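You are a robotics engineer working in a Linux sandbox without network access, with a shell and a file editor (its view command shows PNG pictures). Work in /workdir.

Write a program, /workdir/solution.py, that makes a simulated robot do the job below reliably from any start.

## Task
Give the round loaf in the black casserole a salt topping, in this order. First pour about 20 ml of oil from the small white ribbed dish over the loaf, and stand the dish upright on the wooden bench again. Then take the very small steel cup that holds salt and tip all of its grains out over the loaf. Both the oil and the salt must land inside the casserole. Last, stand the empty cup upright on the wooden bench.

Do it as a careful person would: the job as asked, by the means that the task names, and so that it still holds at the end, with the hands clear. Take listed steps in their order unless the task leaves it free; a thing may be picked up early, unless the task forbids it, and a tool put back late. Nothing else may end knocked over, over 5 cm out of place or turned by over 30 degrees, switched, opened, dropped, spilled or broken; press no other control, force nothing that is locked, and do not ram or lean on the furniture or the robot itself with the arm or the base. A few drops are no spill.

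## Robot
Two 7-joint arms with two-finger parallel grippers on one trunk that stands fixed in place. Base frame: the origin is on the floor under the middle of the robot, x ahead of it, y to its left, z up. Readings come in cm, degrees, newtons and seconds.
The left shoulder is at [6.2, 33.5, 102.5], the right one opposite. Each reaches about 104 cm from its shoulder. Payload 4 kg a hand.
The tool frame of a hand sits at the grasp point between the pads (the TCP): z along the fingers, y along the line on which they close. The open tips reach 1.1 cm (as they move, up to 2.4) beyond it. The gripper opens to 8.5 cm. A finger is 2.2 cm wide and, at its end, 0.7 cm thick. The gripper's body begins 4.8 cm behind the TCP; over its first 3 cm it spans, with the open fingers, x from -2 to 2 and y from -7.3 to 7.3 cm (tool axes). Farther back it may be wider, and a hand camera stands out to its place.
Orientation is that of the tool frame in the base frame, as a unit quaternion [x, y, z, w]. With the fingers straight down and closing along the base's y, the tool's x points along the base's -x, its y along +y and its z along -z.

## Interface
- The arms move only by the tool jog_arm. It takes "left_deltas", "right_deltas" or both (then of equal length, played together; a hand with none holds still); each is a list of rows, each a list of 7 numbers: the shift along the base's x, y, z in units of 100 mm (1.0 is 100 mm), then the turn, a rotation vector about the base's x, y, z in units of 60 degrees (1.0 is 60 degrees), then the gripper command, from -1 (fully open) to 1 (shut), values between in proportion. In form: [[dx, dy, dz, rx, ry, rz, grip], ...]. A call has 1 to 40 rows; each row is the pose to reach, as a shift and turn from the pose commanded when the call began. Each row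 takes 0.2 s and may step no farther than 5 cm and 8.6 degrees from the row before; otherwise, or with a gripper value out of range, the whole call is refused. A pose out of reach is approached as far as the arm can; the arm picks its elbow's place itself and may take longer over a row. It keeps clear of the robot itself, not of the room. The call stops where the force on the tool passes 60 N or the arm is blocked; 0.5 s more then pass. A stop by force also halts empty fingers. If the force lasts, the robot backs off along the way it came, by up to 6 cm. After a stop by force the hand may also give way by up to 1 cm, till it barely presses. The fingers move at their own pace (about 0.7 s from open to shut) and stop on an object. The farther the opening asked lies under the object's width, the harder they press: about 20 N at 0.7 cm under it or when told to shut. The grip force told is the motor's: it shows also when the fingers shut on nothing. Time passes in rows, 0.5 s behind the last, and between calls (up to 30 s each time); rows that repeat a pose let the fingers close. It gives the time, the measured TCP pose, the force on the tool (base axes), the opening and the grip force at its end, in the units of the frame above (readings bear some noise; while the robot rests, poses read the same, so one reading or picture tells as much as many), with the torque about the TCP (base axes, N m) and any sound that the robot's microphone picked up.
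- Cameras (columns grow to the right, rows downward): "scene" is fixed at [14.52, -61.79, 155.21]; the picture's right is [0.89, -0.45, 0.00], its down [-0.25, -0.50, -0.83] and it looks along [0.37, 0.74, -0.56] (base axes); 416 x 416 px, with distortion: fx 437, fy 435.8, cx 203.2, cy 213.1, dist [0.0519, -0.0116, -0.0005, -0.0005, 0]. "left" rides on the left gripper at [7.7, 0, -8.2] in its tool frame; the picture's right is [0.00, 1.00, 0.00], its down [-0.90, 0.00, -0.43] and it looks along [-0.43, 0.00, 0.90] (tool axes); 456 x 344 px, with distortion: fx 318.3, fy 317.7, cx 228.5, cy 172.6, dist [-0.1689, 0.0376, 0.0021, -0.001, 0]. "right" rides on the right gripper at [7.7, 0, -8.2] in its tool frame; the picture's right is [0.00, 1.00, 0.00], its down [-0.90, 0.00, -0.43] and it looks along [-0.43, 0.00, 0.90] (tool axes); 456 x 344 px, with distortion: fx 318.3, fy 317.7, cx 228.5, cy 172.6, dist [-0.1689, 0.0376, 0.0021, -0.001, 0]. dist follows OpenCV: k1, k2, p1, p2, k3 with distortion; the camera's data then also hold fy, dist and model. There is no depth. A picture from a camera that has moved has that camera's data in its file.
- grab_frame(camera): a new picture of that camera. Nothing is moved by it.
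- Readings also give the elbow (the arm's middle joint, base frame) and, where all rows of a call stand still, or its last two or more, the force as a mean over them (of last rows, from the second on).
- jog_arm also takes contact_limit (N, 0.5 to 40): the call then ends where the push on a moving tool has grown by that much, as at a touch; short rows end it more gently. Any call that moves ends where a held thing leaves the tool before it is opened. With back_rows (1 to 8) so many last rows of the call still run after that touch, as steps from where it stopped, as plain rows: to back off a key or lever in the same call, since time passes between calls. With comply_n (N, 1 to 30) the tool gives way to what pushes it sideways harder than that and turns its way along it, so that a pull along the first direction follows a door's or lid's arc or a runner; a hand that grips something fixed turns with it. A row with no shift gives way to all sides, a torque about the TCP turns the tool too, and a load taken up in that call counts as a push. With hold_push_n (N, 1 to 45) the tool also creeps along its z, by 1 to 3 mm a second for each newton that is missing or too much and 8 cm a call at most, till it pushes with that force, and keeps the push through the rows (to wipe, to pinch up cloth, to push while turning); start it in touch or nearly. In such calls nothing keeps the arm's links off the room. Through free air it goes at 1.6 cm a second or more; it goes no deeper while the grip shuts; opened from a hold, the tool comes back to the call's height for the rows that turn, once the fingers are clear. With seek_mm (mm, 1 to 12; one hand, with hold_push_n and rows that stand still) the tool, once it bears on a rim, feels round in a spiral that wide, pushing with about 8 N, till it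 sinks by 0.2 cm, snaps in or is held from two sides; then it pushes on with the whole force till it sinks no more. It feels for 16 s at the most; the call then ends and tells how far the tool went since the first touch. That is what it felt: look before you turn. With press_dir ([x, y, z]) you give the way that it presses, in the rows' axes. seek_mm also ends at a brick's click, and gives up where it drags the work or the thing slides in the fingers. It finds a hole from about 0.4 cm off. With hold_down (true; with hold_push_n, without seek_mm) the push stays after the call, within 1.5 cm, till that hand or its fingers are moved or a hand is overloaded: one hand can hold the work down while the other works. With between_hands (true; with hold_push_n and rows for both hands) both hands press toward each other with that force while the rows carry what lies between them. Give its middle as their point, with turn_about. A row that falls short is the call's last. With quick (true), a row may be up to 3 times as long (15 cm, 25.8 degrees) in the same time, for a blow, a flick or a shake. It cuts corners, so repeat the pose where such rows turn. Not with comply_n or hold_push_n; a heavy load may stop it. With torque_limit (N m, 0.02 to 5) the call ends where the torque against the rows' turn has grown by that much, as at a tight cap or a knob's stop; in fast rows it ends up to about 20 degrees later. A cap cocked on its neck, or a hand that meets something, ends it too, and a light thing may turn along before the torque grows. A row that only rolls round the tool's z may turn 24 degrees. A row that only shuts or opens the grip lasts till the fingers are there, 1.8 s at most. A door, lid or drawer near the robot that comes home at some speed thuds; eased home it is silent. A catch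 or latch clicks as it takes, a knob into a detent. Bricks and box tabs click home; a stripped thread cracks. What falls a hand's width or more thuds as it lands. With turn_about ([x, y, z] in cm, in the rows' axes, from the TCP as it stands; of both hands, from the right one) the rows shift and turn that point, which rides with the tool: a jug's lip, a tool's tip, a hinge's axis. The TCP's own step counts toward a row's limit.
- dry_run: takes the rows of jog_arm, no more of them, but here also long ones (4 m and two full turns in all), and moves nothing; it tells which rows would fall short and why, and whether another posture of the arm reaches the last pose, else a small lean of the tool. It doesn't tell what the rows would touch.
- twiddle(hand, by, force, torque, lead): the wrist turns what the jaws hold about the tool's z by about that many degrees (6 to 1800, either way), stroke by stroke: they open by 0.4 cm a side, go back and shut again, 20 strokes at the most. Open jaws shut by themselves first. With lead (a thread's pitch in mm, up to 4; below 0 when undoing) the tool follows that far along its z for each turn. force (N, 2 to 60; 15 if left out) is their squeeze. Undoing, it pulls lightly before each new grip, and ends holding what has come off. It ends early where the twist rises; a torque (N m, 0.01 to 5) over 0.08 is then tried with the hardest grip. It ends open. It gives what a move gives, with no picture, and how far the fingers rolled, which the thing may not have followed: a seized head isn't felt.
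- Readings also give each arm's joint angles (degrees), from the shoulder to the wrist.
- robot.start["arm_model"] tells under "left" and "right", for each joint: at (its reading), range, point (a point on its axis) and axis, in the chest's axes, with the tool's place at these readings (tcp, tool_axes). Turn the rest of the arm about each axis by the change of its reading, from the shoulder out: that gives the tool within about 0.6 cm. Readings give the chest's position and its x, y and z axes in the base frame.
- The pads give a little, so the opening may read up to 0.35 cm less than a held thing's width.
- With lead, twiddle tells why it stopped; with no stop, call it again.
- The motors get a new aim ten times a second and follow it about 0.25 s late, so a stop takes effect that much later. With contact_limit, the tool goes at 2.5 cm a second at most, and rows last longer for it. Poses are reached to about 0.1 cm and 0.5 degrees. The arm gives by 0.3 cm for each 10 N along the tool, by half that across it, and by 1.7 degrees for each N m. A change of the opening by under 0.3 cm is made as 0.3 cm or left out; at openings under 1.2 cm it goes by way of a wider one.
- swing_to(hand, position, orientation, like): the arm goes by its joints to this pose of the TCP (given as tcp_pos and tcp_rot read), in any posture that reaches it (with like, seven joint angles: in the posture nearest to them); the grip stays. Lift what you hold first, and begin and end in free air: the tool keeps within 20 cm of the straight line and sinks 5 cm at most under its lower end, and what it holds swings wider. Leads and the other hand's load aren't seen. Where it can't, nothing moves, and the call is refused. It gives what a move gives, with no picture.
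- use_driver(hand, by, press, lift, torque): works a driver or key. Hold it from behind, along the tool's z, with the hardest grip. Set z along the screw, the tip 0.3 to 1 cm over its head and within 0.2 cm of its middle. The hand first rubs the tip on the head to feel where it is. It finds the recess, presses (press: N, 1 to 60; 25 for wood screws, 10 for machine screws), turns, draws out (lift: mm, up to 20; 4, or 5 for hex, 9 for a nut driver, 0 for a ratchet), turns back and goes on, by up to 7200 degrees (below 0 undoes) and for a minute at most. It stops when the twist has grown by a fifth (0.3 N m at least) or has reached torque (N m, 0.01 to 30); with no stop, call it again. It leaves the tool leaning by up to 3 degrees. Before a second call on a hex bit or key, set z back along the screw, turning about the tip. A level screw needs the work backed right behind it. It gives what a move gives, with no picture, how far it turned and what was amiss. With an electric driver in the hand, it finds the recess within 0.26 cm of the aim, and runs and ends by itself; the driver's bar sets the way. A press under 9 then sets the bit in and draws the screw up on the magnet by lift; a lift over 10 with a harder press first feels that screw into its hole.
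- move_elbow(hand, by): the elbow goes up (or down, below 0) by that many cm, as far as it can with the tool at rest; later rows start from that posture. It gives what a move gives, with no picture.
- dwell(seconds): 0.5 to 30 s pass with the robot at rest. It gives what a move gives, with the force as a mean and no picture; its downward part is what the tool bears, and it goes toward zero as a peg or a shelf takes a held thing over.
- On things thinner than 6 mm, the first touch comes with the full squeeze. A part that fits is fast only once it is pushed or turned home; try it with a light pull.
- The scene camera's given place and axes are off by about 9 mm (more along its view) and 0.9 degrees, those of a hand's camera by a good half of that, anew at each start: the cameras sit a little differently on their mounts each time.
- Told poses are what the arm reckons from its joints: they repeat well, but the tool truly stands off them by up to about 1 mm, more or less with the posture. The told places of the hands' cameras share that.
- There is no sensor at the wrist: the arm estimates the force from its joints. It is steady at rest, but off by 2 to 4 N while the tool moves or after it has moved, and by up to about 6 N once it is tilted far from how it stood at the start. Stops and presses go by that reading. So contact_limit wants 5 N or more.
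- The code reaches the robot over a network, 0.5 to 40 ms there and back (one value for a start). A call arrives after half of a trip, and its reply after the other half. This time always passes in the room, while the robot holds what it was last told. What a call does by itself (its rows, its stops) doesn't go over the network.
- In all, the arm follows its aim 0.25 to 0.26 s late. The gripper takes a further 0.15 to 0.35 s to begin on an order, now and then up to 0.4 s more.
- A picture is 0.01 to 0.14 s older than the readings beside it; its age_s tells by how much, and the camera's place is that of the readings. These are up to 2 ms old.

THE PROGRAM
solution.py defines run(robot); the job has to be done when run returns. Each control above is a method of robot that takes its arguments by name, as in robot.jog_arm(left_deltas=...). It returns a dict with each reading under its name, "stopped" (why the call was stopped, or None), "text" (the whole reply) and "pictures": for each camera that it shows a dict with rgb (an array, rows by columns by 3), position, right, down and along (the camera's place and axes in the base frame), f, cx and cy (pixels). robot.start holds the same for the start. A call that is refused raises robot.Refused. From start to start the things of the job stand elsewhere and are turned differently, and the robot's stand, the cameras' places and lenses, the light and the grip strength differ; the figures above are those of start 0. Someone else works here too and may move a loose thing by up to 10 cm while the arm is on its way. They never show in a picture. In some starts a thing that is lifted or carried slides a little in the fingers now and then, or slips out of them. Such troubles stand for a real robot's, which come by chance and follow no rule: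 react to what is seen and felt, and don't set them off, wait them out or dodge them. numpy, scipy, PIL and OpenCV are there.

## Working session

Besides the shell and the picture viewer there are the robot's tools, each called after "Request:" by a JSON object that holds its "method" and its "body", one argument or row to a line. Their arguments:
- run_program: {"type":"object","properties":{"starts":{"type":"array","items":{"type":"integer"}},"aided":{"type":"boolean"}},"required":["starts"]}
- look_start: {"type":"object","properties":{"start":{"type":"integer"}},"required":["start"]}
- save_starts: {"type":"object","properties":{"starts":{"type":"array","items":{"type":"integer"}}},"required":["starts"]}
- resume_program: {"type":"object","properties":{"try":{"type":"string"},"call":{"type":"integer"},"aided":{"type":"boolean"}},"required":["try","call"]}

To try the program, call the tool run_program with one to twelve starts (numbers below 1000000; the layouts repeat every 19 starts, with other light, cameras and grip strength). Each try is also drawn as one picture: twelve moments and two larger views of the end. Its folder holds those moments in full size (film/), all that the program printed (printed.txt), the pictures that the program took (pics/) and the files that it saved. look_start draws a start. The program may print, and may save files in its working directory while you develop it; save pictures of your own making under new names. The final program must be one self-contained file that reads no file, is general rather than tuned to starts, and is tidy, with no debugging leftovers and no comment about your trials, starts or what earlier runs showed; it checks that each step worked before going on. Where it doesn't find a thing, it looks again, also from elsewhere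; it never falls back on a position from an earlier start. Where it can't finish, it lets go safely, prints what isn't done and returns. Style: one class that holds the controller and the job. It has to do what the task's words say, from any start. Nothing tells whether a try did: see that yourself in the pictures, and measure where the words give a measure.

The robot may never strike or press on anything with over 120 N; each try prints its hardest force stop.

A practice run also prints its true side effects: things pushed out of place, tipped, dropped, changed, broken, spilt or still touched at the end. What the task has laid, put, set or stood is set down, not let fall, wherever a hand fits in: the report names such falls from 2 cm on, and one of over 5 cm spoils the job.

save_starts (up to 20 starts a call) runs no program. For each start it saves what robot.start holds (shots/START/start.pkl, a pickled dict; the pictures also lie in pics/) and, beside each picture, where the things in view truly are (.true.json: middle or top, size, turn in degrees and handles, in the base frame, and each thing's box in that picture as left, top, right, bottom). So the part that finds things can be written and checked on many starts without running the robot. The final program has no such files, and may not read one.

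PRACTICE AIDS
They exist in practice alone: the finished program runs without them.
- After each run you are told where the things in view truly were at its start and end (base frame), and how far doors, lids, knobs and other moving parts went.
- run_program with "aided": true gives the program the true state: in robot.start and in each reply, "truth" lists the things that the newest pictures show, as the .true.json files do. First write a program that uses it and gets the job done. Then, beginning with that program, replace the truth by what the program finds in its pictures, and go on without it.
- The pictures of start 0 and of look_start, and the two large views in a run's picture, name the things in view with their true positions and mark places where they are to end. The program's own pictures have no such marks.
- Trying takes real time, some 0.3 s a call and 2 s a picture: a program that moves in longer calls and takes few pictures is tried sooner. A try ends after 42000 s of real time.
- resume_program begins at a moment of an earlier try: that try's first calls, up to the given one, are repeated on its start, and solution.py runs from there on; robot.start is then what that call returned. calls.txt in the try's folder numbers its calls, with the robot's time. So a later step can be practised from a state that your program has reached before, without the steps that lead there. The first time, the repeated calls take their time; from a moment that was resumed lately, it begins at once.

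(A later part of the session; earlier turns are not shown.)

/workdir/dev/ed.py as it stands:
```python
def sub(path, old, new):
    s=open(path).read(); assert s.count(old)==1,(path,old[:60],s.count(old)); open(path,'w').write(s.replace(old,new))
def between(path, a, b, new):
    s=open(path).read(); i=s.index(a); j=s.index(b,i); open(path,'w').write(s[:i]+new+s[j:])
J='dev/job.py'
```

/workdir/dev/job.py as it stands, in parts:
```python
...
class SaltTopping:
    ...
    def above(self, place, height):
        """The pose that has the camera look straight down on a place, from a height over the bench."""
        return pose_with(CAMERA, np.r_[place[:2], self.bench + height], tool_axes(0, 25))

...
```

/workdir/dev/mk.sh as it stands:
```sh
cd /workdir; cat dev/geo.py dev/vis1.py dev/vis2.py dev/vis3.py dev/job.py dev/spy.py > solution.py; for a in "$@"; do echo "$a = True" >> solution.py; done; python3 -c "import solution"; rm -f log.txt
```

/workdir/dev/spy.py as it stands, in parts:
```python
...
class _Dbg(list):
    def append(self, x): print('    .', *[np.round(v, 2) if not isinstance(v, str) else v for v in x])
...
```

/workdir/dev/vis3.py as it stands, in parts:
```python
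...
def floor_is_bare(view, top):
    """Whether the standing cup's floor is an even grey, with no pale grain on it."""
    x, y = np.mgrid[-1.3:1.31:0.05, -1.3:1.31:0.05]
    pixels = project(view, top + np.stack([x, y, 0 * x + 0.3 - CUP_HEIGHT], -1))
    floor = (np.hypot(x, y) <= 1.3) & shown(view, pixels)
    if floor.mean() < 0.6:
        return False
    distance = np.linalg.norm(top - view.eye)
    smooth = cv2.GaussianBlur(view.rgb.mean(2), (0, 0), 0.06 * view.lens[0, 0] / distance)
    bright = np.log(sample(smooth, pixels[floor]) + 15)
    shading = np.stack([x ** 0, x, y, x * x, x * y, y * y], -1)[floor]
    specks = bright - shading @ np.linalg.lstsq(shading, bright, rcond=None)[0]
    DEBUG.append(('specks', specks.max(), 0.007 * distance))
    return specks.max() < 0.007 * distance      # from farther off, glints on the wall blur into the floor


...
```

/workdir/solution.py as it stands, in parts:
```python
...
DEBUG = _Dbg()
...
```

```bash
cd /workdir/dev; sed -n 1,330p job.py
```

```text
# ---------------------------------------------------------------- the job

OIL_ML = 20.0
SIDES = {"left": 1, "right": -1}
SHOULDER = np.array([6.2, 33.5, 102.5])
CAMERA, SIGHT, WRIST = np.array([[7.7, 0, -8.2], [-0.43, 0, 0.9], [0, 0, -31.0]])      # in the tool frame
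TALLEST, TRAVEL = 21.0, 26.0    # over the bench: the things that stand on it, the TCP on its way
TOUCH = 8.0                     # newtons that end a move near the bench
SLIDE = 0.7                     # cm that a thing may slide in the fingers before it is taken anew

# Both vessels are pinched by their wall. pinch: cm from the vessel's axis to the pads; flare: degrees by
# which the wall leans out; lean: degrees by which the fingers slant along it; pace: share of full speed.
DISH = SimpleNamespace(name="the oil dish", find=find_dish, rim=DISH_RIM, bead=DISH_BEAD, height=DISH_HEIGHT,
                       pinch=4.15, flare=0, lean=25, opening=3.4, pace=0.5)
CUP = SimpleNamespace(name="the salt cup", find=find_cup, rim=CUP_RIM, bead=0.0, height=CUP_HEIGHT,
                      pinch=2.35, flare=17, lean=28, opening=2.4, pace=0.8)


class SaltTopping:
    """Pours oil, then salt, over the loaf. A RuntimeError means that the job can't go on."""

    def __init__(self, robot):
        self.robot, self.now = robot, robot.start
        self.jaws = dict.fromkeys(SIDES, -1.0)
        self.mount, self.wood = {}, {}
        self.pot = self.handles = self.bench = self.front_edge = self.room = None
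        self.bare_bench = np.zeros(PLAN.shape[:2], bool)
        self.grip = None
        self.dead_ends = []     # finger directions of pinches with which the arm couldn't pour
        self.undone = ["pour the oil", "stand the dish on the bench", "tip out the salt",
                       "stand the cup on the bench"]

    def run(self):
        try:
            dish, cup = self.take_stock()
            self.do_oil(dish)
            self.do_salt(cup)
        except (RuntimeError, self.robot.Refused) as trouble:
            print(f"Stopping: {trouble}")
            self.let_go_safely()
        print("Not done: " + "; ".join(self.undone) if self.undone else "Done.")

    def tick_off(self, step):
        if step in self.undone:
            self.undone.remove(step)

    # ------------------------------------------------------------ moving

    def pose(self, hand):
        return np.array(self.now[hand + "_tcp_pos"]), Rotation.from_quat(self.now[hand + "_tcp_rot"]).as_matrix()

    def opening(self, hand):
        return self.now[hand + "_grip_width"]

    def rows(self, hand, poses):
        place, axes = self.pose(hand)
        rows, last = [], np.zeros(3)
        for position, orientation in poses:
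            spin = Rotation.from_matrix(orientation @ axes.T).as_rotvec(degrees=True)
            last = min(spin, spin - 360 * unit(spin + 1e-9), key=lambda s: np.linalg.norm(s - last))
            rows.append([float(v) for v in (*(position - place) / 10, *last / 60, self.jaws[hand])])
        return {hand + "_deltas": rows}

    def is_at(self, hand, pose, slack=1.0):
        place, axes = self.pose(hand)
        off = Rotation.from_matrix(axes @ pose[1].T).magnitude()
        return np.linalg.norm(place - pose[0]) < 0.6 * slack and np.degrees(off) < 2.5 * slack

    def play(self, hand, poses, **options):
        """Run through poses that lie a row apart; whether the hand got to the last."""
        for first in range(0, len(poses), 40):
            part = poses[first:first + 40]
            self.now = self.robot.jog_arm(**self.rows(hand, part), **options)
            if self.now["stopped"] or not self.is_at(hand, part[-1]):
                return False
        return True

    def move(self, hand, *goals, step=4.0, swing=7.5, **options):
        """Go straight to, or close by, one goal after the other; whether the hand got to the last."""
        for goal in goals:
            for _ in range(2):
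                arrived = self.play(hand, glide(self.pose(hand), goal, step, swing) + [goal], **options)
                if arrived or self.now["stopped"]:
                    break
            if self.now["stopped"] or not self.is_at(hand, goal, slack=4):
                return False
        return arrived

    def must_move(self, hand, *goals, **options):
        if not self.move(hand, *goals, **options):
            raise RuntimeError(f"the {hand} hand didn't get where it was sent ({self.now['stopped']})")

    def stretch(self, hand, pose):
        """The distance from the shoulder to the wrist at a pose."""
        return np.linalg.norm(pose[0] + pose[1] @ WRIST - SHOULDER * [1, SIDES[hand], 1])

    def reachable(self, hand, poses):
        if not all(25 < self.stretch(hand, pose) < 72 for pose in poses):
            return False
        return not any("fall short" in key for key in self.robot.dry_run(**self.rows(hand, poses)))

    def set_jaws(self, hand, opening):
        self.jaws[hand] = float(np.clip((4.3 - opening) / 4.24, -1, 1))
        self.play(hand, [self.pose(hand)] * 3)

    def overhead(self, pose):
        """The pose lifted or lowered to the height at which the hands travel."""
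        return shifted(pose, (self.bench + TRAVEL - pose[0][2]) * UP)

    def park(self, hand):
        place, axes = self.pose(hand)
        facing_forward = axes[0, 0] > -0.5
        rest = np.array([33.0, 42.0 * SIDES[hand], 123.0]), tool_axes(0, 20) if facing_forward else axes
        self.must_move(hand, (np.r_[place[:2], max(place[2], 115)], axes), rest)

    def unwind(self, hand):
        """If an empty arm's joints have wound up, turn them back where shoulder and wrist are straight."""
        joints = np.array(self.now[hand + "_joint angles"])
        if joints[5] > 0 and np.abs(joints[[0, 2, 4]]).max() < 110:
            return
        DEBUG.append(('unwind', joints))
        place, axes = self.pose(hand)
        straight = np.array([58, 33.5 * SIDES[hand], 123.0]), tool_axes(0, 70)
        self.move(hand, (np.r_[place[:2], 123], axes), straight)
        self.now = self.robot.swing_to(hand=hand, position=straight[0].tolist(), like=[0, -8, 0, 118, 0, 0, 0],
                                       orientation=Rotation.from_matrix(straight[1]).as_quat().tolist())
        self.park(hand)

    # ------------------------------------------------------------ looking

    def view_of(self, hand, picture):
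        view = make_view(picture, self.mount[hand])
        view.hidden = finger_mask(view, *self.pose(hand), self.opening(hand))
        sort_colours(view, self.wood[hand])
        return view

    def look(self, hand):
        return self.view_of(hand, self.robot.grab_frame(camera=hand)["pictures"][hand])

    def above(self, place, height):
        """The pose that has the camera look straight down on a place, from a height over the bench."""
        return pose_with(CAMERA, np.r_[place[:2], self.bench + height], tool_axes(0, 25))

    def look_down(self, hand, place):
        """A picture from straight above a place, with the hand at the travel height."""
        here, axes = self.pose(hand)
        if axes[0, 0] < -0.5:
            self.must_move(hand, (np.r_[36, 28 * SIDES[hand], here[2]], tool_axes(180 + 90 * SIDES[hand])))
        self.must_move(hand, self.above(place, TRAVEL + 10.5))
        return self.look(hand)

    def note_bare_bench(self, view):
        self.bare_bench |= plan_view(view, self.bench, view.wood)[1] > 0.6

    def take_stock(self):
        """Calibrate the hand cameras, find the casserole, and give first guesses for dish and cup."""
        views = []
        for hand in SIDES:
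            picture = self.robot.start["pictures"][hand]
            mount = fit_mount(picture, *self.pose(hand), self.opening(hand))
            self.mount[hand] = np.zeros(6) if mount is None else mount
            self.wood[hand] = wood_tint(picture["rgb"])
            views.append(self.view_of(hand, picture))
        for shift in ([0, 0, 5], [0, 12, 0], [0, -24, 0], None):
            self.pot = find_pot(views, np.arange(88, 109, 2.0))
            if self.pot is not None:
                break
            if shift is None:
                raise RuntimeError("the casserole isn't to be seen")
            for hand in SIDES if shift[1] > 0 else reversed(SIDES):
                self.move(hand, shifted(self.pose(hand), shift))
            views = [self.look(hand) for hand in SIDES]
        self.handles, self.bench = find_handles(views, self.pot), self.pot[2] - POT_HEIGHT
        for view in views:
            self.note_bare_bench(view)
        return [next((thing.top for thing in (find(view, self.bench) for view in order) if thing),
                     self.pot + [-4, aside, 0])
                for find, order, aside in ((find_dish, views[::-1], -32), (find_cup, views, 22))]

    def search(self, kind, guess):
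        """Look for a thing from above, first at the guess; give the hand on its side, and the thing."""
        side = 1 if guess[1] > self.pot[1] else -1
        places = [guess] + [self.pot + [ahead, way * aside, 0] for way in (side, -side)
                            for ahead, aside in ((-6, 22), (2, 32), (-10, 36), (-2, 48), (-14, 6))]
        for place in places:
            for _ in range(3):
                hand, idle = ("left", "right") if place[1] > self.pot[1] else ("right", "left")
                if abs(self.pose(idle)[0][1]) < 40:
                    self.park(idle)
                view = self.look_down(hand, np.minimum(place, [self.pot[0] + 5, 80, 0]))
                self.note_bare_bench(view)
                thing = kind.find(view, self.bench)
                if thing is None:
                    break
                if np.linalg.norm((thing.top - place)[:2]) < 5:
                    return hand, thing
                place = thing.top
        raise RuntimeError(f"{kind.name} isn't to be seen standing on the bench")

    def check_pot(self):
        """With the held thing over the casserole, see where that stands now."""
        grip = self.grip
        hover = self.pose(grip.hand)
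        for shift in ([0, 0, 0], [-3, 0, 7], [-3, 9, 7], [-3, -9, 7]):
            if any(shift):
                self.move(grip.hand, shifted(hover, shift), step=2.0)
            view = self.look(grip.hand)
            hide_drum(view, *self.held(), grip.kind.rim + grip.kind.bead, grip.kind.height)
            pot = find_pot([view], [self.pot[2]])
            if pot is not None and abs(pot[2] - self.pot[2]) < 1.5:
                self.pot[:2] = pot[:2]
                return
        raise RuntimeError("the casserole isn't to be seen any more")

    # ------------------------------------------------------------ room for the hand

    def map_room(self, own_place, own_radius):
        """Note the bench's front edge, and how far each cell of the plan is from the nearest other thing."""
        bare = ndimage.binary_opening(self.bare_bench, iterations=2)
        columns = np.flatnonzero(bare.any(0))
        edge = np.c_[bare[:, columns].argmax(0), columns].astype(np.float32)
        dx, dy, x0, y0 = cv2.fitLine(edge, cv2.DIST_L1, 0, 0.01, 0.01).ravel()
        self.front_edge = PLAN[0, 0, 0] + CELL * x0 + (own_place[1] - PLAN[0, 0, 1] - CELL * y0) * dx / dy
        x, y = np.indices(bare.shape)
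        free = (self.bare_bench | (x < x0 + 4 + (y - y0) * dx / dy)
                | (np.linalg.norm(PLAN - self.pot[:2], axis=2) < POT_RIM + 2.5)
                | (np.linalg.norm(PLAN - own_place[:2], axis=2) < own_radius + 1.2))
        self.room = CELL * ndimage.distance_transform_edt(~ndimage.binary_opening(~free, iterations=3))

    def clearance(self, way, outline):
        """Least distance of tool-frame points, along a way, from the casserole and other things, which may flare."""
        points = np.vstack([place + outline @ axes.T
                            for a, b in zip(way, way[1:]) for place, axes in [a] + glide(a, b, 4, 90)])
        height = points[:, 2] - self.bench
        others = sample(self.room.T, (points[:, :2] - PLAN[0, 0]) / CELL) - np.minimum(0.25 * height, 2.4)
        others = np.where(height > TALLEST, np.maximum(others, height - TALLEST), others)
        off = points - self.pot
        wall = np.linalg.norm(off[:, :2], axis=1) - POT_RIM - 0.1 - 0.08 * np.minimum(off[:, 2], 0)
        handles = np.hypot(np.abs(off @ self.handles) - 12.2,
                           np.maximum(np.abs(off @ np.cross(UP, self.handles)) - 2, 0)) - 3.4
        beside = np.minimum(wall, np.maximum(handles, -3.5 - off[:, 2]))
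        pot = np.where(off[:, 2] > 0, np.hypot(np.maximum(beside, 0), off[:, 2]), beside)
        return min(others.min(), pot.min())

    # ------------------------------------------------------------ taking and standing down

    def pinches(self, hand, kind, thing):
        """Pinches of a vessel's wall, as deep as its contents allow; top and axis are in the tool frame."""
        deep = np.clip(thing.depth - 0.25, 1.5, 2.5)
        for azimuth, side in product(range(-75, 91, 15), (1, -1)):
            ahead, level = heading(-azimuth * SIDES[hand]), tool_axes(-azimuth * SIDES[hand], kind.lean)
            along_wall = turn(ahead, -kind.flare * side)
            axes = along_wall @ level
            lowest_corner = UP @ level @ [-1.1, 0, 2.4]
            top = (1.5 * level[2, 0] * ahead + (lowest_corner + deep) * UP) @ level + kind.pinch * side * level[:, 1] @ axes
            yield SimpleNamespace(
                hand=hand, kind=kind, home=thing.top, axes=axes, top=top, axis=UP @ axes, side=side,
                exit=along_wall @ UP, awkward=abs(azimuth - 15) / 100 + 0.3 * (side * SIDES[hand] < 0))

    def way_out(self, grip, axes):
        """Poses with these axes from the thing's place on the bench up to the travel height."""
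        at = pose_with(grip.top, grip.home, axes)
        clear = shifted(at, 6 * grip.exit)
        return [at, shifted(at, 0.7 * grip.exit), clear, shifted(clear, 6 * UP), self.overhead(clear)]

    def choose_grip(self, hand, kind, thing):
        """Of the pinches that the arm can reach, the one with most room and least awkwardness."""
        self.map_room(thing.top, kind.rim + kind.bead)
        grips = list(self.pinches(hand, kind, thing))
        for grip in grips:
            grip.way = self.way_out(grip, grip.axes)
            grip.room = self.clearance(grip.way, hand_points(kind.opening))
            grip.awkward += 0.4 * max(26.5 - self.stretch(hand, grip.way[0]), 0)
            grip.awkward += sum(angle_between(grip.axes[:, 2], fingers) < 20 for fingers in self.dead_ends)
        for grip in sorted(grips, key=lambda g: g.awkward - min(g.room, 2.5)):
            if grip.room > -2 and self.reachable(hand, grip.way[::-1]):
                return grip
        raise RuntimeError(f"there is no room to take {kind.name}")

    def take(self, kind, guess):
        """Pinch a vessel's wall, following it if it is moved; give it as last seen."""
        for _ in range(6):
            hand, thing = self.search(kind, guess)
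            grip = self.grip = self.choose_grip(hand, kind, thing)
            self.must_move(hand, grip.way[-1])
            self.set_jaws(hand, kind.opening)
            for stops, step in ((slice(3, 1, -1), 2.0), (slice(1, 2), 0.6)):
                arrived = self.move(hand, *grip.way[stops], step=step, contact_limit=TOUCH)
                seen = kind.find(self.look(hand), self.bench)
                guess = (seen or thing).top
                if not arrived or seen is None or np.linalg.norm((seen.top - grip.home)[:2]) > 1.0:
                    break
                grip.home = seen.top
                grip.way = self.way_out(grip, grip.axes)
            else:
                if self.pinch():
                    return seen
            self.back_out()
        raise RuntimeError(f"the fingers can't get hold of {kind.name}")

    def pinch(self):
        """Close up on the wall, slide down it so that nothing is swept between, and shut; whether that holds."""
        grip = self.grip
        for pose, opening in ((grip.way[1], 1.2), (grip.way[0], 0)):
            self.move(grip.hand, pose, step=0.25, contact_limit=TOUCH)
            if not self.is_at(grip.hand, pose):
                break
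            self.set_jaws(grip.hand, opening)
        if not self.holding():
            self.set_jaws(grip.hand, grip.kind.opening)
        return self.holding()

    def back_out(self):
        """Take the empty hand up along the way it came."""
        grip, self.grip = self.grip, None
        height = self.pose(grip.hand)[0][2]
        for pose in grip.way:
            if pose[0][2] > height + 1.5:
                self.move(grip.hand, pose, step=2.0)
        self.unwind(grip.hand)

    def holding(self):
        return self.jaws[self.grip.hand] == 1 and 0.22 < self.opening(self.grip.hand) < 1.5

    def held(self):
        """The top and the axis of the held thing in the base frame."""
        place, axes = self.pose(self.grip.hand)
        return place + axes @ self.grip.top, axes @ self.grip.axis
```

```bash
cd /workdir/dev; sed -n 331,623p job.py; cat spy.py; cat sum.sh; cat t28.py
```

```text
    def note_taken(self, top):
        """Note how the pinched thing, still standing with its top at this place, lies in the hand."""
        grip = self.grip
        place, axes = self.pose(grip.hand)
        grip.top, grip.axis = grip.taken = (top - place) @ axes, UP @ axes
        grip.home = top

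    def upright(self, swivel=0.0):
        """Tool axes at which the held thing is upright, swivelled from how it was taken."""
        grip = self.grip
        return turn(UP, swivel) @ turn_onto(grip.axes @ grip.axis, UP) @ grip.axes

    def over_pot(self, axes):
        """The pose with these axes from which the camera sees the casserole past the held thing."""
        return self.overhead(pose_with(CAMERA + 26 * SIGHT - [0, 2 * self.grip.side, 0], self.pot, axes))

    def carry(self, *goals, step=None):
        """Move at the held thing's pace; whether it is still held."""
        pace = self.grip.kind.pace
        arrived = self.move(self.grip.hand, *goals, step=step or 4 * pace, swing=7.5 * pace ** 0.5)
        if self.holding() and not arrived:
            raise RuntimeError(f"the hand was held up on its way ({self.now['stopped']})")
        return self.holding()

    def keep_off_edge(self):
        """Move the held thing's place in from the bench's front edge, if it is close to that and there is room."""
        grip = self.grip
        rim = grip.top + grip.kind.rim * spokes(grip.axis, 12)[0]
        outline = np.r_[hand_points(grip.kind.opening), rim]
        wanted = min(self.front_edge + grip.kind.rim + 4 - grip.home[0], 3.0)
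        for inward in (wanted, wanted / 2):
            way = [shifted(pose, [inward, 0, 0]) for pose in grip.way]
            if inward > 0.5 and self.clearance(way, outline) > 1.2 and self.reachable(grip.hand, way[::-1]):
                grip.home, grip.way = grip.home + [inward, 0, 0], way
                break
        DEBUG.append(('edge', self.front_edge, wanted, grip.home))

    def way_down(self):
        """The way to the bench with the held thing upright, or as it was taken if the hand has no room for that."""
        grip = self.grip
        way = self.way_out(grip, self.upright())
        room = self.clearance(way, hand_points(grip.kind.opening))
        if room > min(grip.room - 0.5, 0.5) and self.reachable(grip.hand, way[::-1]):
            return way
        return self.way_out(grip, grip.axes)

    def stand_down(self):
        """Lower the held thing to its place on the bench and let go; whether it got there."""
        grip, here = self.grip, self.pose(self.grip.hand)
        if self.holding():
            self.keep_off_edge()
        way = self.way_down()
        if self.holding() and here[0][2] > way[2][0][2] + 2:
            self.carry(self.overhead(here), *way[:1:-1])
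        for height, step in ((2, 0.5), (0, 0.25)):
            if self.holding() and grip.kind is CUP and self.find_cup_seat():
                way = self.way_down()
            lower = shifted(way[0], height * grip.exit)
            if not (self.holding() and self.move(grip.hand, lower, step=step, swing=3, contact_limit=TOUCH)):
                break
        stands = self.holding()
        self.set_jaws(grip.hand, grip.kind.opening)
        return stands

    def let_go_safely(self):
        try:
            if self.grip is not None:
                if self.holding():
                    self.stand_down()
                self.back_out()
        except (RuntimeError, self.robot.Refused) as trouble:
            print(f"The hand couldn't be cleared: {trouble}")

    # ------------------------------------------------------------ the oil

    def calm_look(self):
        """A picture from the hand at the dish, once the oil has come to rest."""
        self.now = self.robot.dwell(seconds=1.5)
        return self.look(self.grip.hand)

    def measure_dish(self):
        """The standing dish from close by, or None; its height counts as known, so that readings compare."""
        dish = fit_standing_dish(self.calm_look(), self.grip.home, 0.001)
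        DEBUG.append(('measure', dish.rim_support, dish.oil_support, dish.volume))
        return dish if dish.rim_support > 0.5 and dish.oil_support > 0.4 else None

    def dish_seated(self, seat):
        """Top and axis (tool frame) of a dish that has sagged, swung (degrees) and slid (cm) in the pinch."""
        (sag, swing, slide), (top, up), out = seat, self.grip.taken, np.array([0, self.grip.side, 0])
        lean, arm = small_turn(sag * np.cross(up, out) + swing * out), DISH_RIM * out + DISH_BEAD * up
        return top + lean @ arm - arm - slide * up, lean @ up

    def gauge(self):
        """See how the level dish sits in the fingers; gives the millilitres in it, or None."""
        grip = self.grip
        view, (place, axes) = self.calm_look(), self.pose(grip.hand)

        def lying(seat):
            top, axis = self.dish_seated(seat)
            return place + axes @ top, axes @ axis

        seat, dish = fit_held_dish(view, lying, grip.seat)
        DEBUG.append(('gauge', dish.rim_support, dish.oil_support, seat[1:], dish.volume))
        if dish.rim_support < 0.7:
            return None
        grip.seat = seat
        grip.top, grip.axis = self.dish_seated(seat)
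        return dish.volume if dish.oil_support > 0.4 else None

    def dish_tilted(self, swivel, tilt):
        """The pose that holds the dish's lip, opposite the fingers, over the loaf at a tilt."""
        grip, axes = self.grip, self.upright(swivel)
        lip = unit(np.cross(grip.axis, np.cross([0, grip.side, 0], grip.axis)))
        out = axes @ lip
        return pose_with(grip.top + DISH_RIM * lip, self.pot - out + 5.5 * UP, turn(np.cross(UP, out), tilt) @ axes)

    def plan_oil(self, steepest):
        """The swivel about the upright with which the arm can pour, and the poses that lead there; or None."""
        grip = self.grip
        facing = azimuth_of(grip.axes[:, 2])
        for azimuth in (20, 40, 0, 60, -20, 80, -40):
            swivel = -azimuth * SIDES[grip.hand] - facing
            level, *tilted = (self.dish_tilted(swivel, tilt) for tilt in (0, 20, 35, steepest))
            hover = self.over_pot(level[1])
            if self.reachable(grip.hand, [hover, self.overhead(level), level, *tilted]):
                return SimpleNamespace(swivel=swivel, hover=hover, level=level)
        self.dead_ends.append(grip.axes[:, 2])
        return None

    def tip_dish(self, plan, tilt):
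        """Tilt the dish about its lip, let it run and level it again; whether it is still held."""
        down = np.r_[np.linspace(0, tilt - 10, 8)[1:], np.linspace(tilt - 10, tilt, 6)[1:], [tilt] * 20]
        if not (self.is_at(self.grip.hand, plan.level) or self.carry(plan.level)):
            return False
        for tilts in (down, np.r_[np.linspace(tilt, 0, 14)[1:], 0, 0]):
            if not self.play(self.grip.hand, [self.dish_tilted(plan.swivel, t) for t in tilts]):
                return self.carry(plan.level)
        return self.holding()

    def pour_from_dish(self, volume, wanted, fussy):
        """Lift the pinched dish and pour the wanted millilitres, or less if it has to be taken anew.

        Gives how much was seen to have left it, and whether the last pour went unmeasured.
        """
        grip = self.grip
        grip.seat = np.array([DISH_SAG, 0, 0])
        steepest = tilt_that_keeps(volume - wanted) + 6

        def next_plan():
            return (grip.seat[2] < SLIDE or not fussy) and self.plan_oil(steepest)

        plan = self.carry(*grip.way[1:3], step=0.8) and self.gauge() and next_plan()
        if not (plan and self.carry(grip.way[-1], plan.hover) and self.gauge()):
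            return 0.0, False
        self.check_pot()
        plan = next_plan()
        full = left = plan and self.carry(self.overhead(plan.level), plan.level) and self.gauge()
        if not full:
            return 0.0, False
        tilt = tilt_that_keeps(full - 0.75 * wanted + 3)
        for _ in range(8):
            plan = full - left < wanted - 1.2 and next_plan()
            if not plan:
                break
            last, left = left, self.tip_dish(plan, tilt) and self.gauge()
            DEBUG.append(('poured', tilt, left and full - left or 0))
            if not left or left > last + 3:
                return full - last, True
            tilt += max(tilt_that_keeps(full - wanted + 1.5) - tilt_that_keeps(left), 0.4)
        return full - left, False

    def do_oil(self, guess):
        poured = 0.0
        for attempt in range(7):
            seen = self.take(DISH, guess)
            grip, before = self.grip, self.measure_dish() or seen
            self.note_taken(before.top)
            gauged, unmeasured = self.pour_from_dish(before.volume, OIL_ML - poured, fussy=attempt < 3)
            after = (self.stand_down() and self.move(grip.hand, grip.way[0], step=0.5, swing=3, contact_limit=TOUCH)
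                     and self.measure_dish())
            self.back_out()
            after = after or self.search(DISH, grip.home)[1]
            poured += max(gauged, before.volume - after.volume) if unmeasured else gauged
            guess = after.top
            if poured > 0.9 * OIL_ML:
                print(f"Poured {poured:.1f} ml of oil; the dish stands on the bench.")
                self.tick_off("pour the oil")
                self.tick_off("stand the dish on the bench")
                return
        raise RuntimeError(f"only {poured:.0f} ml of oil could be poured")

    # ------------------------------------------------------------ the salt

    def find_cup_seat(self):
        """See how the upright cup sits in the fingers; whether it could be made out."""
        grip = self.grip
        place, axes = self.pose(grip.hand)
        top, axis, support = fit_held_cup(self.look(grip.hand), *self.held())
        if support > 0.6:
            grip.top, grip.axis = (top - place) @ axes, axis @ axes
        DEBUG.append(('cup seat', support, np.linalg.norm(grip.top - grip.taken[0]), angle_between(grip.axis, grip.taken[1])))
        return support > 0.6

    def cup_poses(self, azimuth, stages):
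        """Poses that hold the cup over the loaf at each lean and roll, the hand just clear of the rim."""
        grip = self.grip
        outline, poses = hand_points(self.opening(grip.hand)), []
        for lean, roll in stages:
            axes = tool_axes(azimuth, lean, roll - azimuth_of(grip.axis))
            place = self.pot + 1.2 * heading(azimuth) - axes @ grip.top
            place[2] = self.pot[2] + max(5.5 - axes[2] @ grip.top, 1.8 - (outline @ axes[2]).min())
            poses.append((place, axes))
        return poses

    def plan_salt(self):
        """Poses that roll the hand over, then raise the fingers until the cup is all but upside down; or None."""
        grip = self.grip
        slant = angle_between(grip.axis, -UP)
        for steepest, azimuth, roll in product((140, 128), (15, 30, 0, -50), (178, -178)):
            azimuth *= SIDES[grip.hand]
            rolling = self.cup_poses(azimuth, [(slant, r) for r in np.linspace(0, roll, 25)])
            tipping = self.cup_poses(azimuth, [(lean, roll) for lean in np.linspace(slant, steepest - slant, 37)])
            poses = [self.over_pot(rolling[0][1]), self.overhead(rolling[0])] + rolling[::6] + tipping[3::3]
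            if self.clearance(poses, hand_points(1)) > 1 and self.reachable(grip.hand, poses):
                return SimpleNamespace(hover=poses[0], rolling=rolling, tipping=tipping)
        self.dead_ends.append(grip.axes[:, 2])
        return None

    def turn_cup_over(self, plan):
        """Turn the cup over and back; whether it was tipped far enough for salt to run out."""
        hand, tipped = self.grip.hand, False
        if self.play(hand, plan.rolling):
            self.play(hand, plan.tipping + plan.tipping[-1:] * 3)
            mouth = self.held()[1]
            tipped = self.holding() and angle_between(mouth, UP) > 105
            back = [pose for pose in plan.tipping[::-2] if pose[1][2] @ self.grip.axis > mouth[2]]
            if self.play(hand, back) and self.play(hand, plan.rolling[::-1]):
                return tipped
        self.carry(self.overhead(plan.rolling[0]))
        return tipped

    def tip_out_cup(self, fussy):
        """Lift the cup and tip it out over the loaf, unless it has to be taken anew; whether it was tipped."""
        grip = self.grip

        def sits_well(limit):
            return (self.find_cup_seat() and np.linalg.norm(grip.top - grip.taken[0]) < limit) or not fussy

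        plan = self.carry(*grip.way[1:3], step=0.8) and sits_well(SLIDE) and self.plan_salt()
        if not (plan and self.carry(grip.way[-1], plan.hover) and sits_well(1.5 * SLIDE)):
            return False
        self.check_pot()
        plan = self.plan_salt()
        return bool(plan) and self.carry(self.overhead(plan.rolling[0]), plan.rolling[0]) and self.turn_cup_over(plan)

    def is_empty(self, hand, cup):
        """Look into the standing cup from as close as there is room for."""
        self.map_room(cup.top, CUP_RIM)
        high = self.pose(hand)
        for height in (23, 27, 31):
            low = self.above(cup.top, height)
            if self.clearance([high, low], hand_points(self.opening(hand))) > 1.5 and self.reachable(hand, [low]):
                self.move(hand, low, step=2.0, contact_limit=TOUCH)
                cup = find_cup(self.look(hand), self.bench) or cup
                self.move(hand, high)
                break
        return cup.empty

    def do_salt(self, guess):
        tippings = 0
        for attempt in range(6):
            seen = self.take(CUP, guess)
            grip = self.grip
            self.note_taken((find_cup(self.look(grip.hand), self.bench) or seen).top)
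            tippings += self.tip_out_cup(fussy=attempt < 3)
            self.stand_down()
            self.back_out()
            hand, cup = self.search(CUP, grip.home)
            guess = cup.top
            if tippings and self.is_empty(hand, cup):
                print("The salt is tipped out; the empty cup stands on the bench.")
                self.tick_off("tip out the salt")
                self.tick_off("stand the cup on the bench")
                self.park(hand)
                return
            if tippings == 3:
                break
        raise RuntimeError("the cup stands on the bench, but it doesn't look empty")


def run(robot):
    SaltTopping(robot).run()


# ======== development only
import pickle, time, builtins
_LOG = open('log.txt', 'w', buffering=1) 
def print(*a):
    builtins.print(*a, file=_LOG)
    if a and isinstance(a[0], str) and a[0].startswith(('Done', 'Not done', 'Stopping', 'Poured', 'The ', 'OBLIQUE')): builtins.print(*a)
class _Dbg(list):
    def append(self, x): print('    .', *[np.round(v, 2) if not isinstance(v, str) else v for v in x])
DEBUG = _Dbg()
np.set_printoptions(suppress=True, linewidth=170, precision=2)
def _truth(r):
    return {t['name']: t for t in r.get('truth') or []}
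class _Spy:
    def __init__(s, r): s.r = r; s.start = r.start; s.Refused = r.Refused; s.n = 0; s.last = r.start; s.job = None; s.k = 0
    def rel(s, r):
        g = s.job.grip; out = ''
        if g is None or s.job.jaws[g.hand] != 1: return out
        T = _truth(r); n, h = ('oil dish', 2.3) if g.kind is DISH else ('steel measuring cup', 1.55)
        if n in T:
            p = np.array(s.last[g.hand + '_tcp_pos']); R = Rotation.from_quat(s.last[g.hand + '_tcp_rot']).as_matrix()
            out = f"TRUE mid {(np.array(T[n]['centre']) - p) @ R} tilt {T[n]['tilt']} | est mid {g.top - h * g.axis} tilt {angle_between(R @ g.axis, UP):.1f}"
        return out
    def jog_arm(s, **k):
        s.last = r = s.r.jog_arm(**k); s.k += 1
        h = 'left' if 'left_deltas' in k else 'right'
        short = [v for q, v in r.items() if 'reach' in q]
        print(f"{s.k} t={r['clock']} {h[0]} n={len(k[h+'_deltas'])}", r[h + '_tcp_pos'], 'w', r[h + '_grip_width'], 'J', np.round(r[h + '_joint angles'] + r[h + '_elbow']).astype(int), s.rel(r), ('STOP ' + r['stopped'][:110] + str(r[h+'_force'])) if r['stopped'] else '', short or '', r.get('sound') or r.get('sounds') or '')
        return r
    def dry_run(s, **k):
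        r = s.r.dry_run(**k); s.k += 1; print(s.k, 'dry', [v[:150] for q, v in r.items() if 'short' in q]); return r
    def swing_to(s, **k):
        s.last = r = s.r.swing_to(**k); s.k += 1; print(s.k, 'SWING', r[k['hand'] + '_joint angles']); return r
    def dwell(s, **k):
        s.last = r = s.r.dwell(**k); s.k += 1; return r
    def grab_frame(s, camera):
        r = s.r.grab_frame(camera=camera); s.n += 1; s.k += 1; g = s.job.grip
        import sys; who = [sys._getframe(i).f_code.co_name for i in (2, 3, 4)]
        pickle.dump(dict(r, now={k: v for k, v in s.last.items() if k not in ('pictures',)}, mount=s.job.mount[camera], wood=s.job.wood[camera], who=who, bench=s.job.bench,
                         grip=g and {k: (v.name if k == 'kind' else v) for k, v in vars(g).items()}), open(f'p{s.n:02d}.pkl', 'wb'))
        print(s.k, f'PIC p{s.n:02d}', who); return r
def run(robot):
    spy = _Spy(robot); job = spy.job = SaltTopping(spy)
    take0 = job.take
    def take(kind, guess):
        t = take0(kind, guess); g = job.grip
        print('GRIP', kind.name, t.top, round(getattr(t, 'volume', 0), 1), 'az', round(azimuth_of(g.axes[:, 0])), 'side', g.side, 'room', round(g.room, 2), 'w', job.opening(g.hand), 'force', job.now[g.hand + '_grip_force']); return t
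    job.take = take
    def oblique(guess):
        hand, dish = job.search(DISH, guess); job.map_room(dish.top, 4.5); out = []
        for az in (60, 30, 0, -30, 90, -60, -90):
            R = tool_axes(az, 50); pose = pose_with(CAMERA, dish.top + 15 * UP - 14 * heading(az), R)
            if len(out) < 2 and job.clearance([job.overhead(pose), pose], hand_points(8.5)) > 2 and job.reachable(hand, [job.overhead(pose), pose]):
                job.move(hand, job.overhead(pose), pose); d = find_dish(job.look(hand), job.bench); job.move(hand, job.overhead(pose)); out.append(d and round(d.volume, 1))
        print('OBLIQUE', out); return dish.top
    do_oil = job.do_oil
    def oil(guess):
        top = oblique(guess); do_oil(top); oblique(top)
    if OBLIQUE: job.do_oil = oil
    if SALT_ONLY: job.do_oil = lambda g: None
    if PEEK:
        park0 = job.park
        def park(hand):
            if len(job.undone) < 3 and hand == 'left': job.search(CUP, job.pose(hand)[0])
            park0(hand)
        job.park = park
    job.run()
OBLIQUE = SALT_ONLY = PEEK = False
for d in "$@"; do echo -n "== $d"; grep -E "GRIP|OBLIQUE|poured|Poured|STOP|PEEK|\. cup seat|specks|unwind|SWING|\. edge|\. measure|\. gauge|Stopping|Not done|Error|error|approached|dry \['" $d/log.txt | sed -e 's/ J \[[^]]*\]//' -e 's/^    \. //' -e 's/^held dish \([0-9.]*\) \([0-9.]*\) \[[^]]*\] \(\[[^]]*\]\).*/seat \1 \2 \3/' -e 's/^GRIP the //' -e 's/^[0-9]* dry .*/dry-short/' -e 's/TRUE.*STOP/STOP/' -e 's/  */ /g' | cut -c1-120 | awk '/^(oil dish|salt cup)/{printf "\n"} {printf "%s; ",$0} END{print ""}'; done
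exec(open('dev/dv.py').read())
ims=[];labs=[]
for d in sys.argv[1:]:
    for f in sorted(glob.glob(d+'/p*.pkl')):
        v=lv(f)
        if v.who[0]!='is_empty': continue
        DEBUG.clear(); c=find_cup(v,v.bench)
        if c is None: continue
        s=[x[1] for x in DEBUG if x[0]=='specks']
        ims.append(crop(v.rgb,project(v,c.top),110,110)); labs.append(f"{d[-3:]} {f[-7:-4]} {s[0]:.2f}")
sheet(ims,'dev/v.png',6,(256,256),labs)
```

```bash
cd /workdir; cp dev/job.py dev/old/job_c5.py; cp dev/vis3.py dev/old/vis3_c5.py; python3 - <<'EOF'
exec(open('dev/ed.py').read())
sub('dev/vis3.py', "0.06 * view.lens[0, 0] / distance)", "0.04 * view.lens[0, 0] / distance)")
sub('dev/vis3.py', "DEBUG.append(('specks', specks.max(), 0.007 * distance))", "DEBUG.append(('specks', specks.max(), 0.007 * distance - 0.02))")
sub('dev/vis3.py', "return specks.max() < 0.007 * distance      #", "return specks.max() < 0.007 * distance - 0.02       #")
sub(J, """        for height in (23, 27, 31):
            low = self.above(cup.top, height)
""", """        for height, aside in product((23, 27, 31), (0, -3, 3)):
            low = self.above(cup.top + [0, aside, 0], height)
""")
EOF
cat dev/t35.py; cat dev/t34.py; cat dev/dv.py
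```

```text
exec(open('dev/dv.py').read())
pos=glob.glob('runs/02[67]_*/q[012].pkl')+['runs/029_start103/p28.pkl','runs/036_start112/p29.pkl','runs/036_start113/p28.pkl']
neg=glob.glob('runs/028_*/q[012].pkl')
for d in glob.glob('runs/029_*')+glob.glob('runs/03[568]_*'):
    for l in open(d+'/log.txt'):
        if "['is_empty'" in l:
            f=f"{d}/{l.split()[2]}.pkl"
            if f not in pos: neg.append(f)
def load(fs):
    o=[]
    for f in sorted(fs): v=lv(f); o.append((v,find_cup(v,v.bench).top))
    return o
P,N=load(pos),load(neg)
def score(view,top,w,R,sig,order):
    x, y = np.mgrid[-1.4:1.41:0.05, -1.4:1.41:0.05]
    pixels = project(view, top + np.stack([x, y, 0 * x + 0.3 - CUP_HEIGHT], -1))
    floor = (np.hypot(x, y) <= R) & shown(view, pixels)
    distance = np.linalg.norm(top - view.eye)
    smooth = cv2.GaussianBlur(view.rgb@np.array(w,float), (0, 0), sig * view.lens[0, 0] / distance)
    bright = np.log(sample(smooth, pixels[floor]) + 15)
    shading = np.stack([x ** 0, x, y, x * x, x * y, y * y][:order], -1)[floor]
    return (bright - shading @ np.linalg.lstsq(shading, bright, rcond=None)[0]).max()
for w,R,sig,order in product(([1/3]*3,[0,0,1],[.3,0,.7]),(1.25,1.3,1.35),(0.04,0.07),(3,6)):
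    p=np.sort([score(v,t,w,R,sig,order) for v,t in P]); n=np.sort([score(v,t,w,R,sig,order) for v,t in N])
    print(np.round(w,1),R,sig,order,p[:3],n[-3:],round(p[0]/n[-2],1))
exec(open('dev/dv.py').read())
ims=[];labs=[]
for f in sys.argv[1:]:
    v=lv(f); ims.append(v.rgb[:,:,::-1]); labs.append(f"{f[-11:-4]} {v.who[0]} {v.who[1]} w{v.opening}")
sheet(ims,'dev/v.png',3,(456,344),labs)
import sys,pickle,glob; sys.path.insert(0,'dev')
exec(''.join(open(f'dev/{n}.py').read() for n in('geo','vis1','vis2','vis3','job'))); DEBUG=[]
from sheet import sheet
np.set_printoptions(suppress=True,linewidth=170,precision=2)
def lv(f):
    r=pickle.load(open(f,'rb')); h,pic=list(r['pictures'].items())[0]; n=r['now']; v=make_view(pic,r['mount']); v.hand=h; v.pic=pic
    v.tcp=np.array(n[h+'_tcp_pos']); v.tool=Rotation.from_quat(n[h+'_tcp_rot']).as_matrix(); v.opening=n[h+'_grip_width']
    v.hidden=finger_mask(v,v.tcp,v.tool,v.opening); sort_colours(v,r['wood']); v.truth={t['name']:t for t in r.get('truth') or []}
    v.grip=r['grip'] and SimpleNamespace(**r['grip']); v.who=r['who']; v.bench=r['bench']; v.r=r
    return v
def dots(im,px,col,k):
    for q in px: cv2.circle(im,tuple(np.round((q+.5)*k-.5).astype(int).tolist()),1,col,-1)
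def big(v,k=2): return cv2.resize(v.rgb,None,fx=k,fy=k,interpolation=cv2.INTER_CUBIC)
def showdish(v,f,k=2):
    im=big(v,k)
    for (P,ok),col in zip(dish_outlines(v,f.top,f.axis,f.depth),((255,0,0),(0,255,255))):
        px=project(v,P); dots(im,px[ok&shown(v,px)],col,k)
    return im
def crop(im,c,w,h): return cv2.getRectSubPix(np.ascontiguousarray(im),(w,h),(float(c[0]),float(c[1])))[:,:,::-1]
```

```bash
cd /workdir; cat > dev/head.py <<'EOF'
"""Give the loaf in the casserole a salt topping: about 20 ml of oil first, then all of the salt.

Everything is found in the hand cameras' pictures. Each vessel is pinched by its wall, watched for
sliding while it is held, and stood down again where it was taken. The oil is dosed by tilting the
dish in steps and reading the level that is left in it. Lengths are in cm, angles in degrees; a pose
is a pair of a position and a matrix whose columns are the tool's axes.
"""
EOF
cat > dev/final.sh <<'EOF'
cd /workdir; cat dev/head.py dev/geo.py dev/vis1.py dev/vis2.py dev/vis3.py dev/job.py | grep -v '^ *DEBUG\.append' > solution.py; python3 -c "import solution"; grep -n DEBUG solution.py; wc -l solution.py; awk 'length>120{print FILENAME": "FNR": "length}' solution.py; python3 -m pyflakes solution.py 2>/dev/null
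EOF
sh dev/final.sh; sh dev/mk.sh
```

```text
1147 solution.py
solution.py: 786: 124
```

Request:
{"method": "run_program", "body": {
  "starts": [133]
}}

```text
start 133: the program ran to its end; ended at 208 s after 114 calls; force stops 0; side effects: none; picture: runs/039_start133/film.png
truly, at the start (base frame, cm): oil dish middle [51.4, -25.1, 89.3], turned -65.0 degrees; casserole middle [57.0, 2.0, 92.6], turned 0.0 degrees; steel measuring cup middle [49.9, 26.3, 88.5], turned -107.0 degrees; jar lid middle [50.4, 37.0, 102.7], turned -90.0 degrees; cream mug middle [61.0, 35.4, 102.5], turned 100.0 degrees; sourdough loaf middle [56.9, 2.0, 91.0]; wide starter jar middle [50.4, 37.0, 95.2], turned -90.0 degrees; small ribbed bowl lid middle [63.6, 31.9, 96.9], turned -90.0 degrees; process poster board middle [79.7, -4.4, 123.0], turned -90.0 degrees
truly, at the end (base frame, cm): oil dish middle [51.4, -25.2, 89.3], turned -65.0 degrees; casserole middle [57.0, 2.0, 92.6], turned 0.0 degrees; steel measuring cup middle [49.9, 26.1, 88.5], turned -106.0 degrees; jar lid middle [50.4, 37.0, 102.7], turned -90.0 degrees; wide starter jar middle [50.4, 37.0, 95.2], turned -90.0 degrees; cream mug middle [61.0, 35.4, 102.5], turned 100.0 degrees; salt jar lid middle [56.7, -52.0, 94.7], turned -90.0 degrees; small ribbed bowl lid middle [63.6, 31.9, 96.9], turned -90.0 degrees; salt jar middle [56.7, -52.0, 91.1], turned -90.0 degrees; recipe sign middle [76.6, -37.7, 104.0], turned -90.0 degrees; small ribbed bowl middle [63.6, 31.9, 92.2], turned -90.0 degrees
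Poured 20.2 ml of oil; the dish stands on the bench.
The salt is tipped out; the empty cup stands on the bench.
Done.
```

```bash
cd /workdir; sh dev/sum.sh runs/039_*
```

```text
== runs/039_start133specks 0.41 0.33; 
oil dish [ 51.5 -25.01 91.64] 68.0 az 15 side -1 room 10.31 w 0.75 force 33.1; measure 0.99 0.81 66.48; gauge 0.97 0.93 [-1.56 -0.14] 66.31; gauge 0.95 0.89 [-0.99 -0.11] 66.0; gauge 1.0 0.84 [-1.62 -0.12] 66.21; gauge 1.0 0.84 [-1.56 -0.1 ] 51.74; poured 36.94 14.47; gauge 1.0 0.91 [-1.69 -0.16] 46.01; poured 38.75 20.2; edge 38.43 -4.88 [ 51.56 -25.05 91.64]; measure 0.99 0.89 47.44; Poured 20.2 ml of oil; the dish stands on the bench.; specks 0.5 0.22; 
salt cup [49.95 26.38 89.91] 0 az -9 side -1 room 2.26 w 0.75 force 32.3; cup seat 0.98 0.14 1.35; cup seat 1.0 0.46 6.51; edge 38.23 -5.0 [49.91 26.28 90.08]; cup seat 0.97 0.16 2.53; cup seat 0.98 0.2 3.39; specks 0.12 0.22; specks 0.09 0.13; 
```

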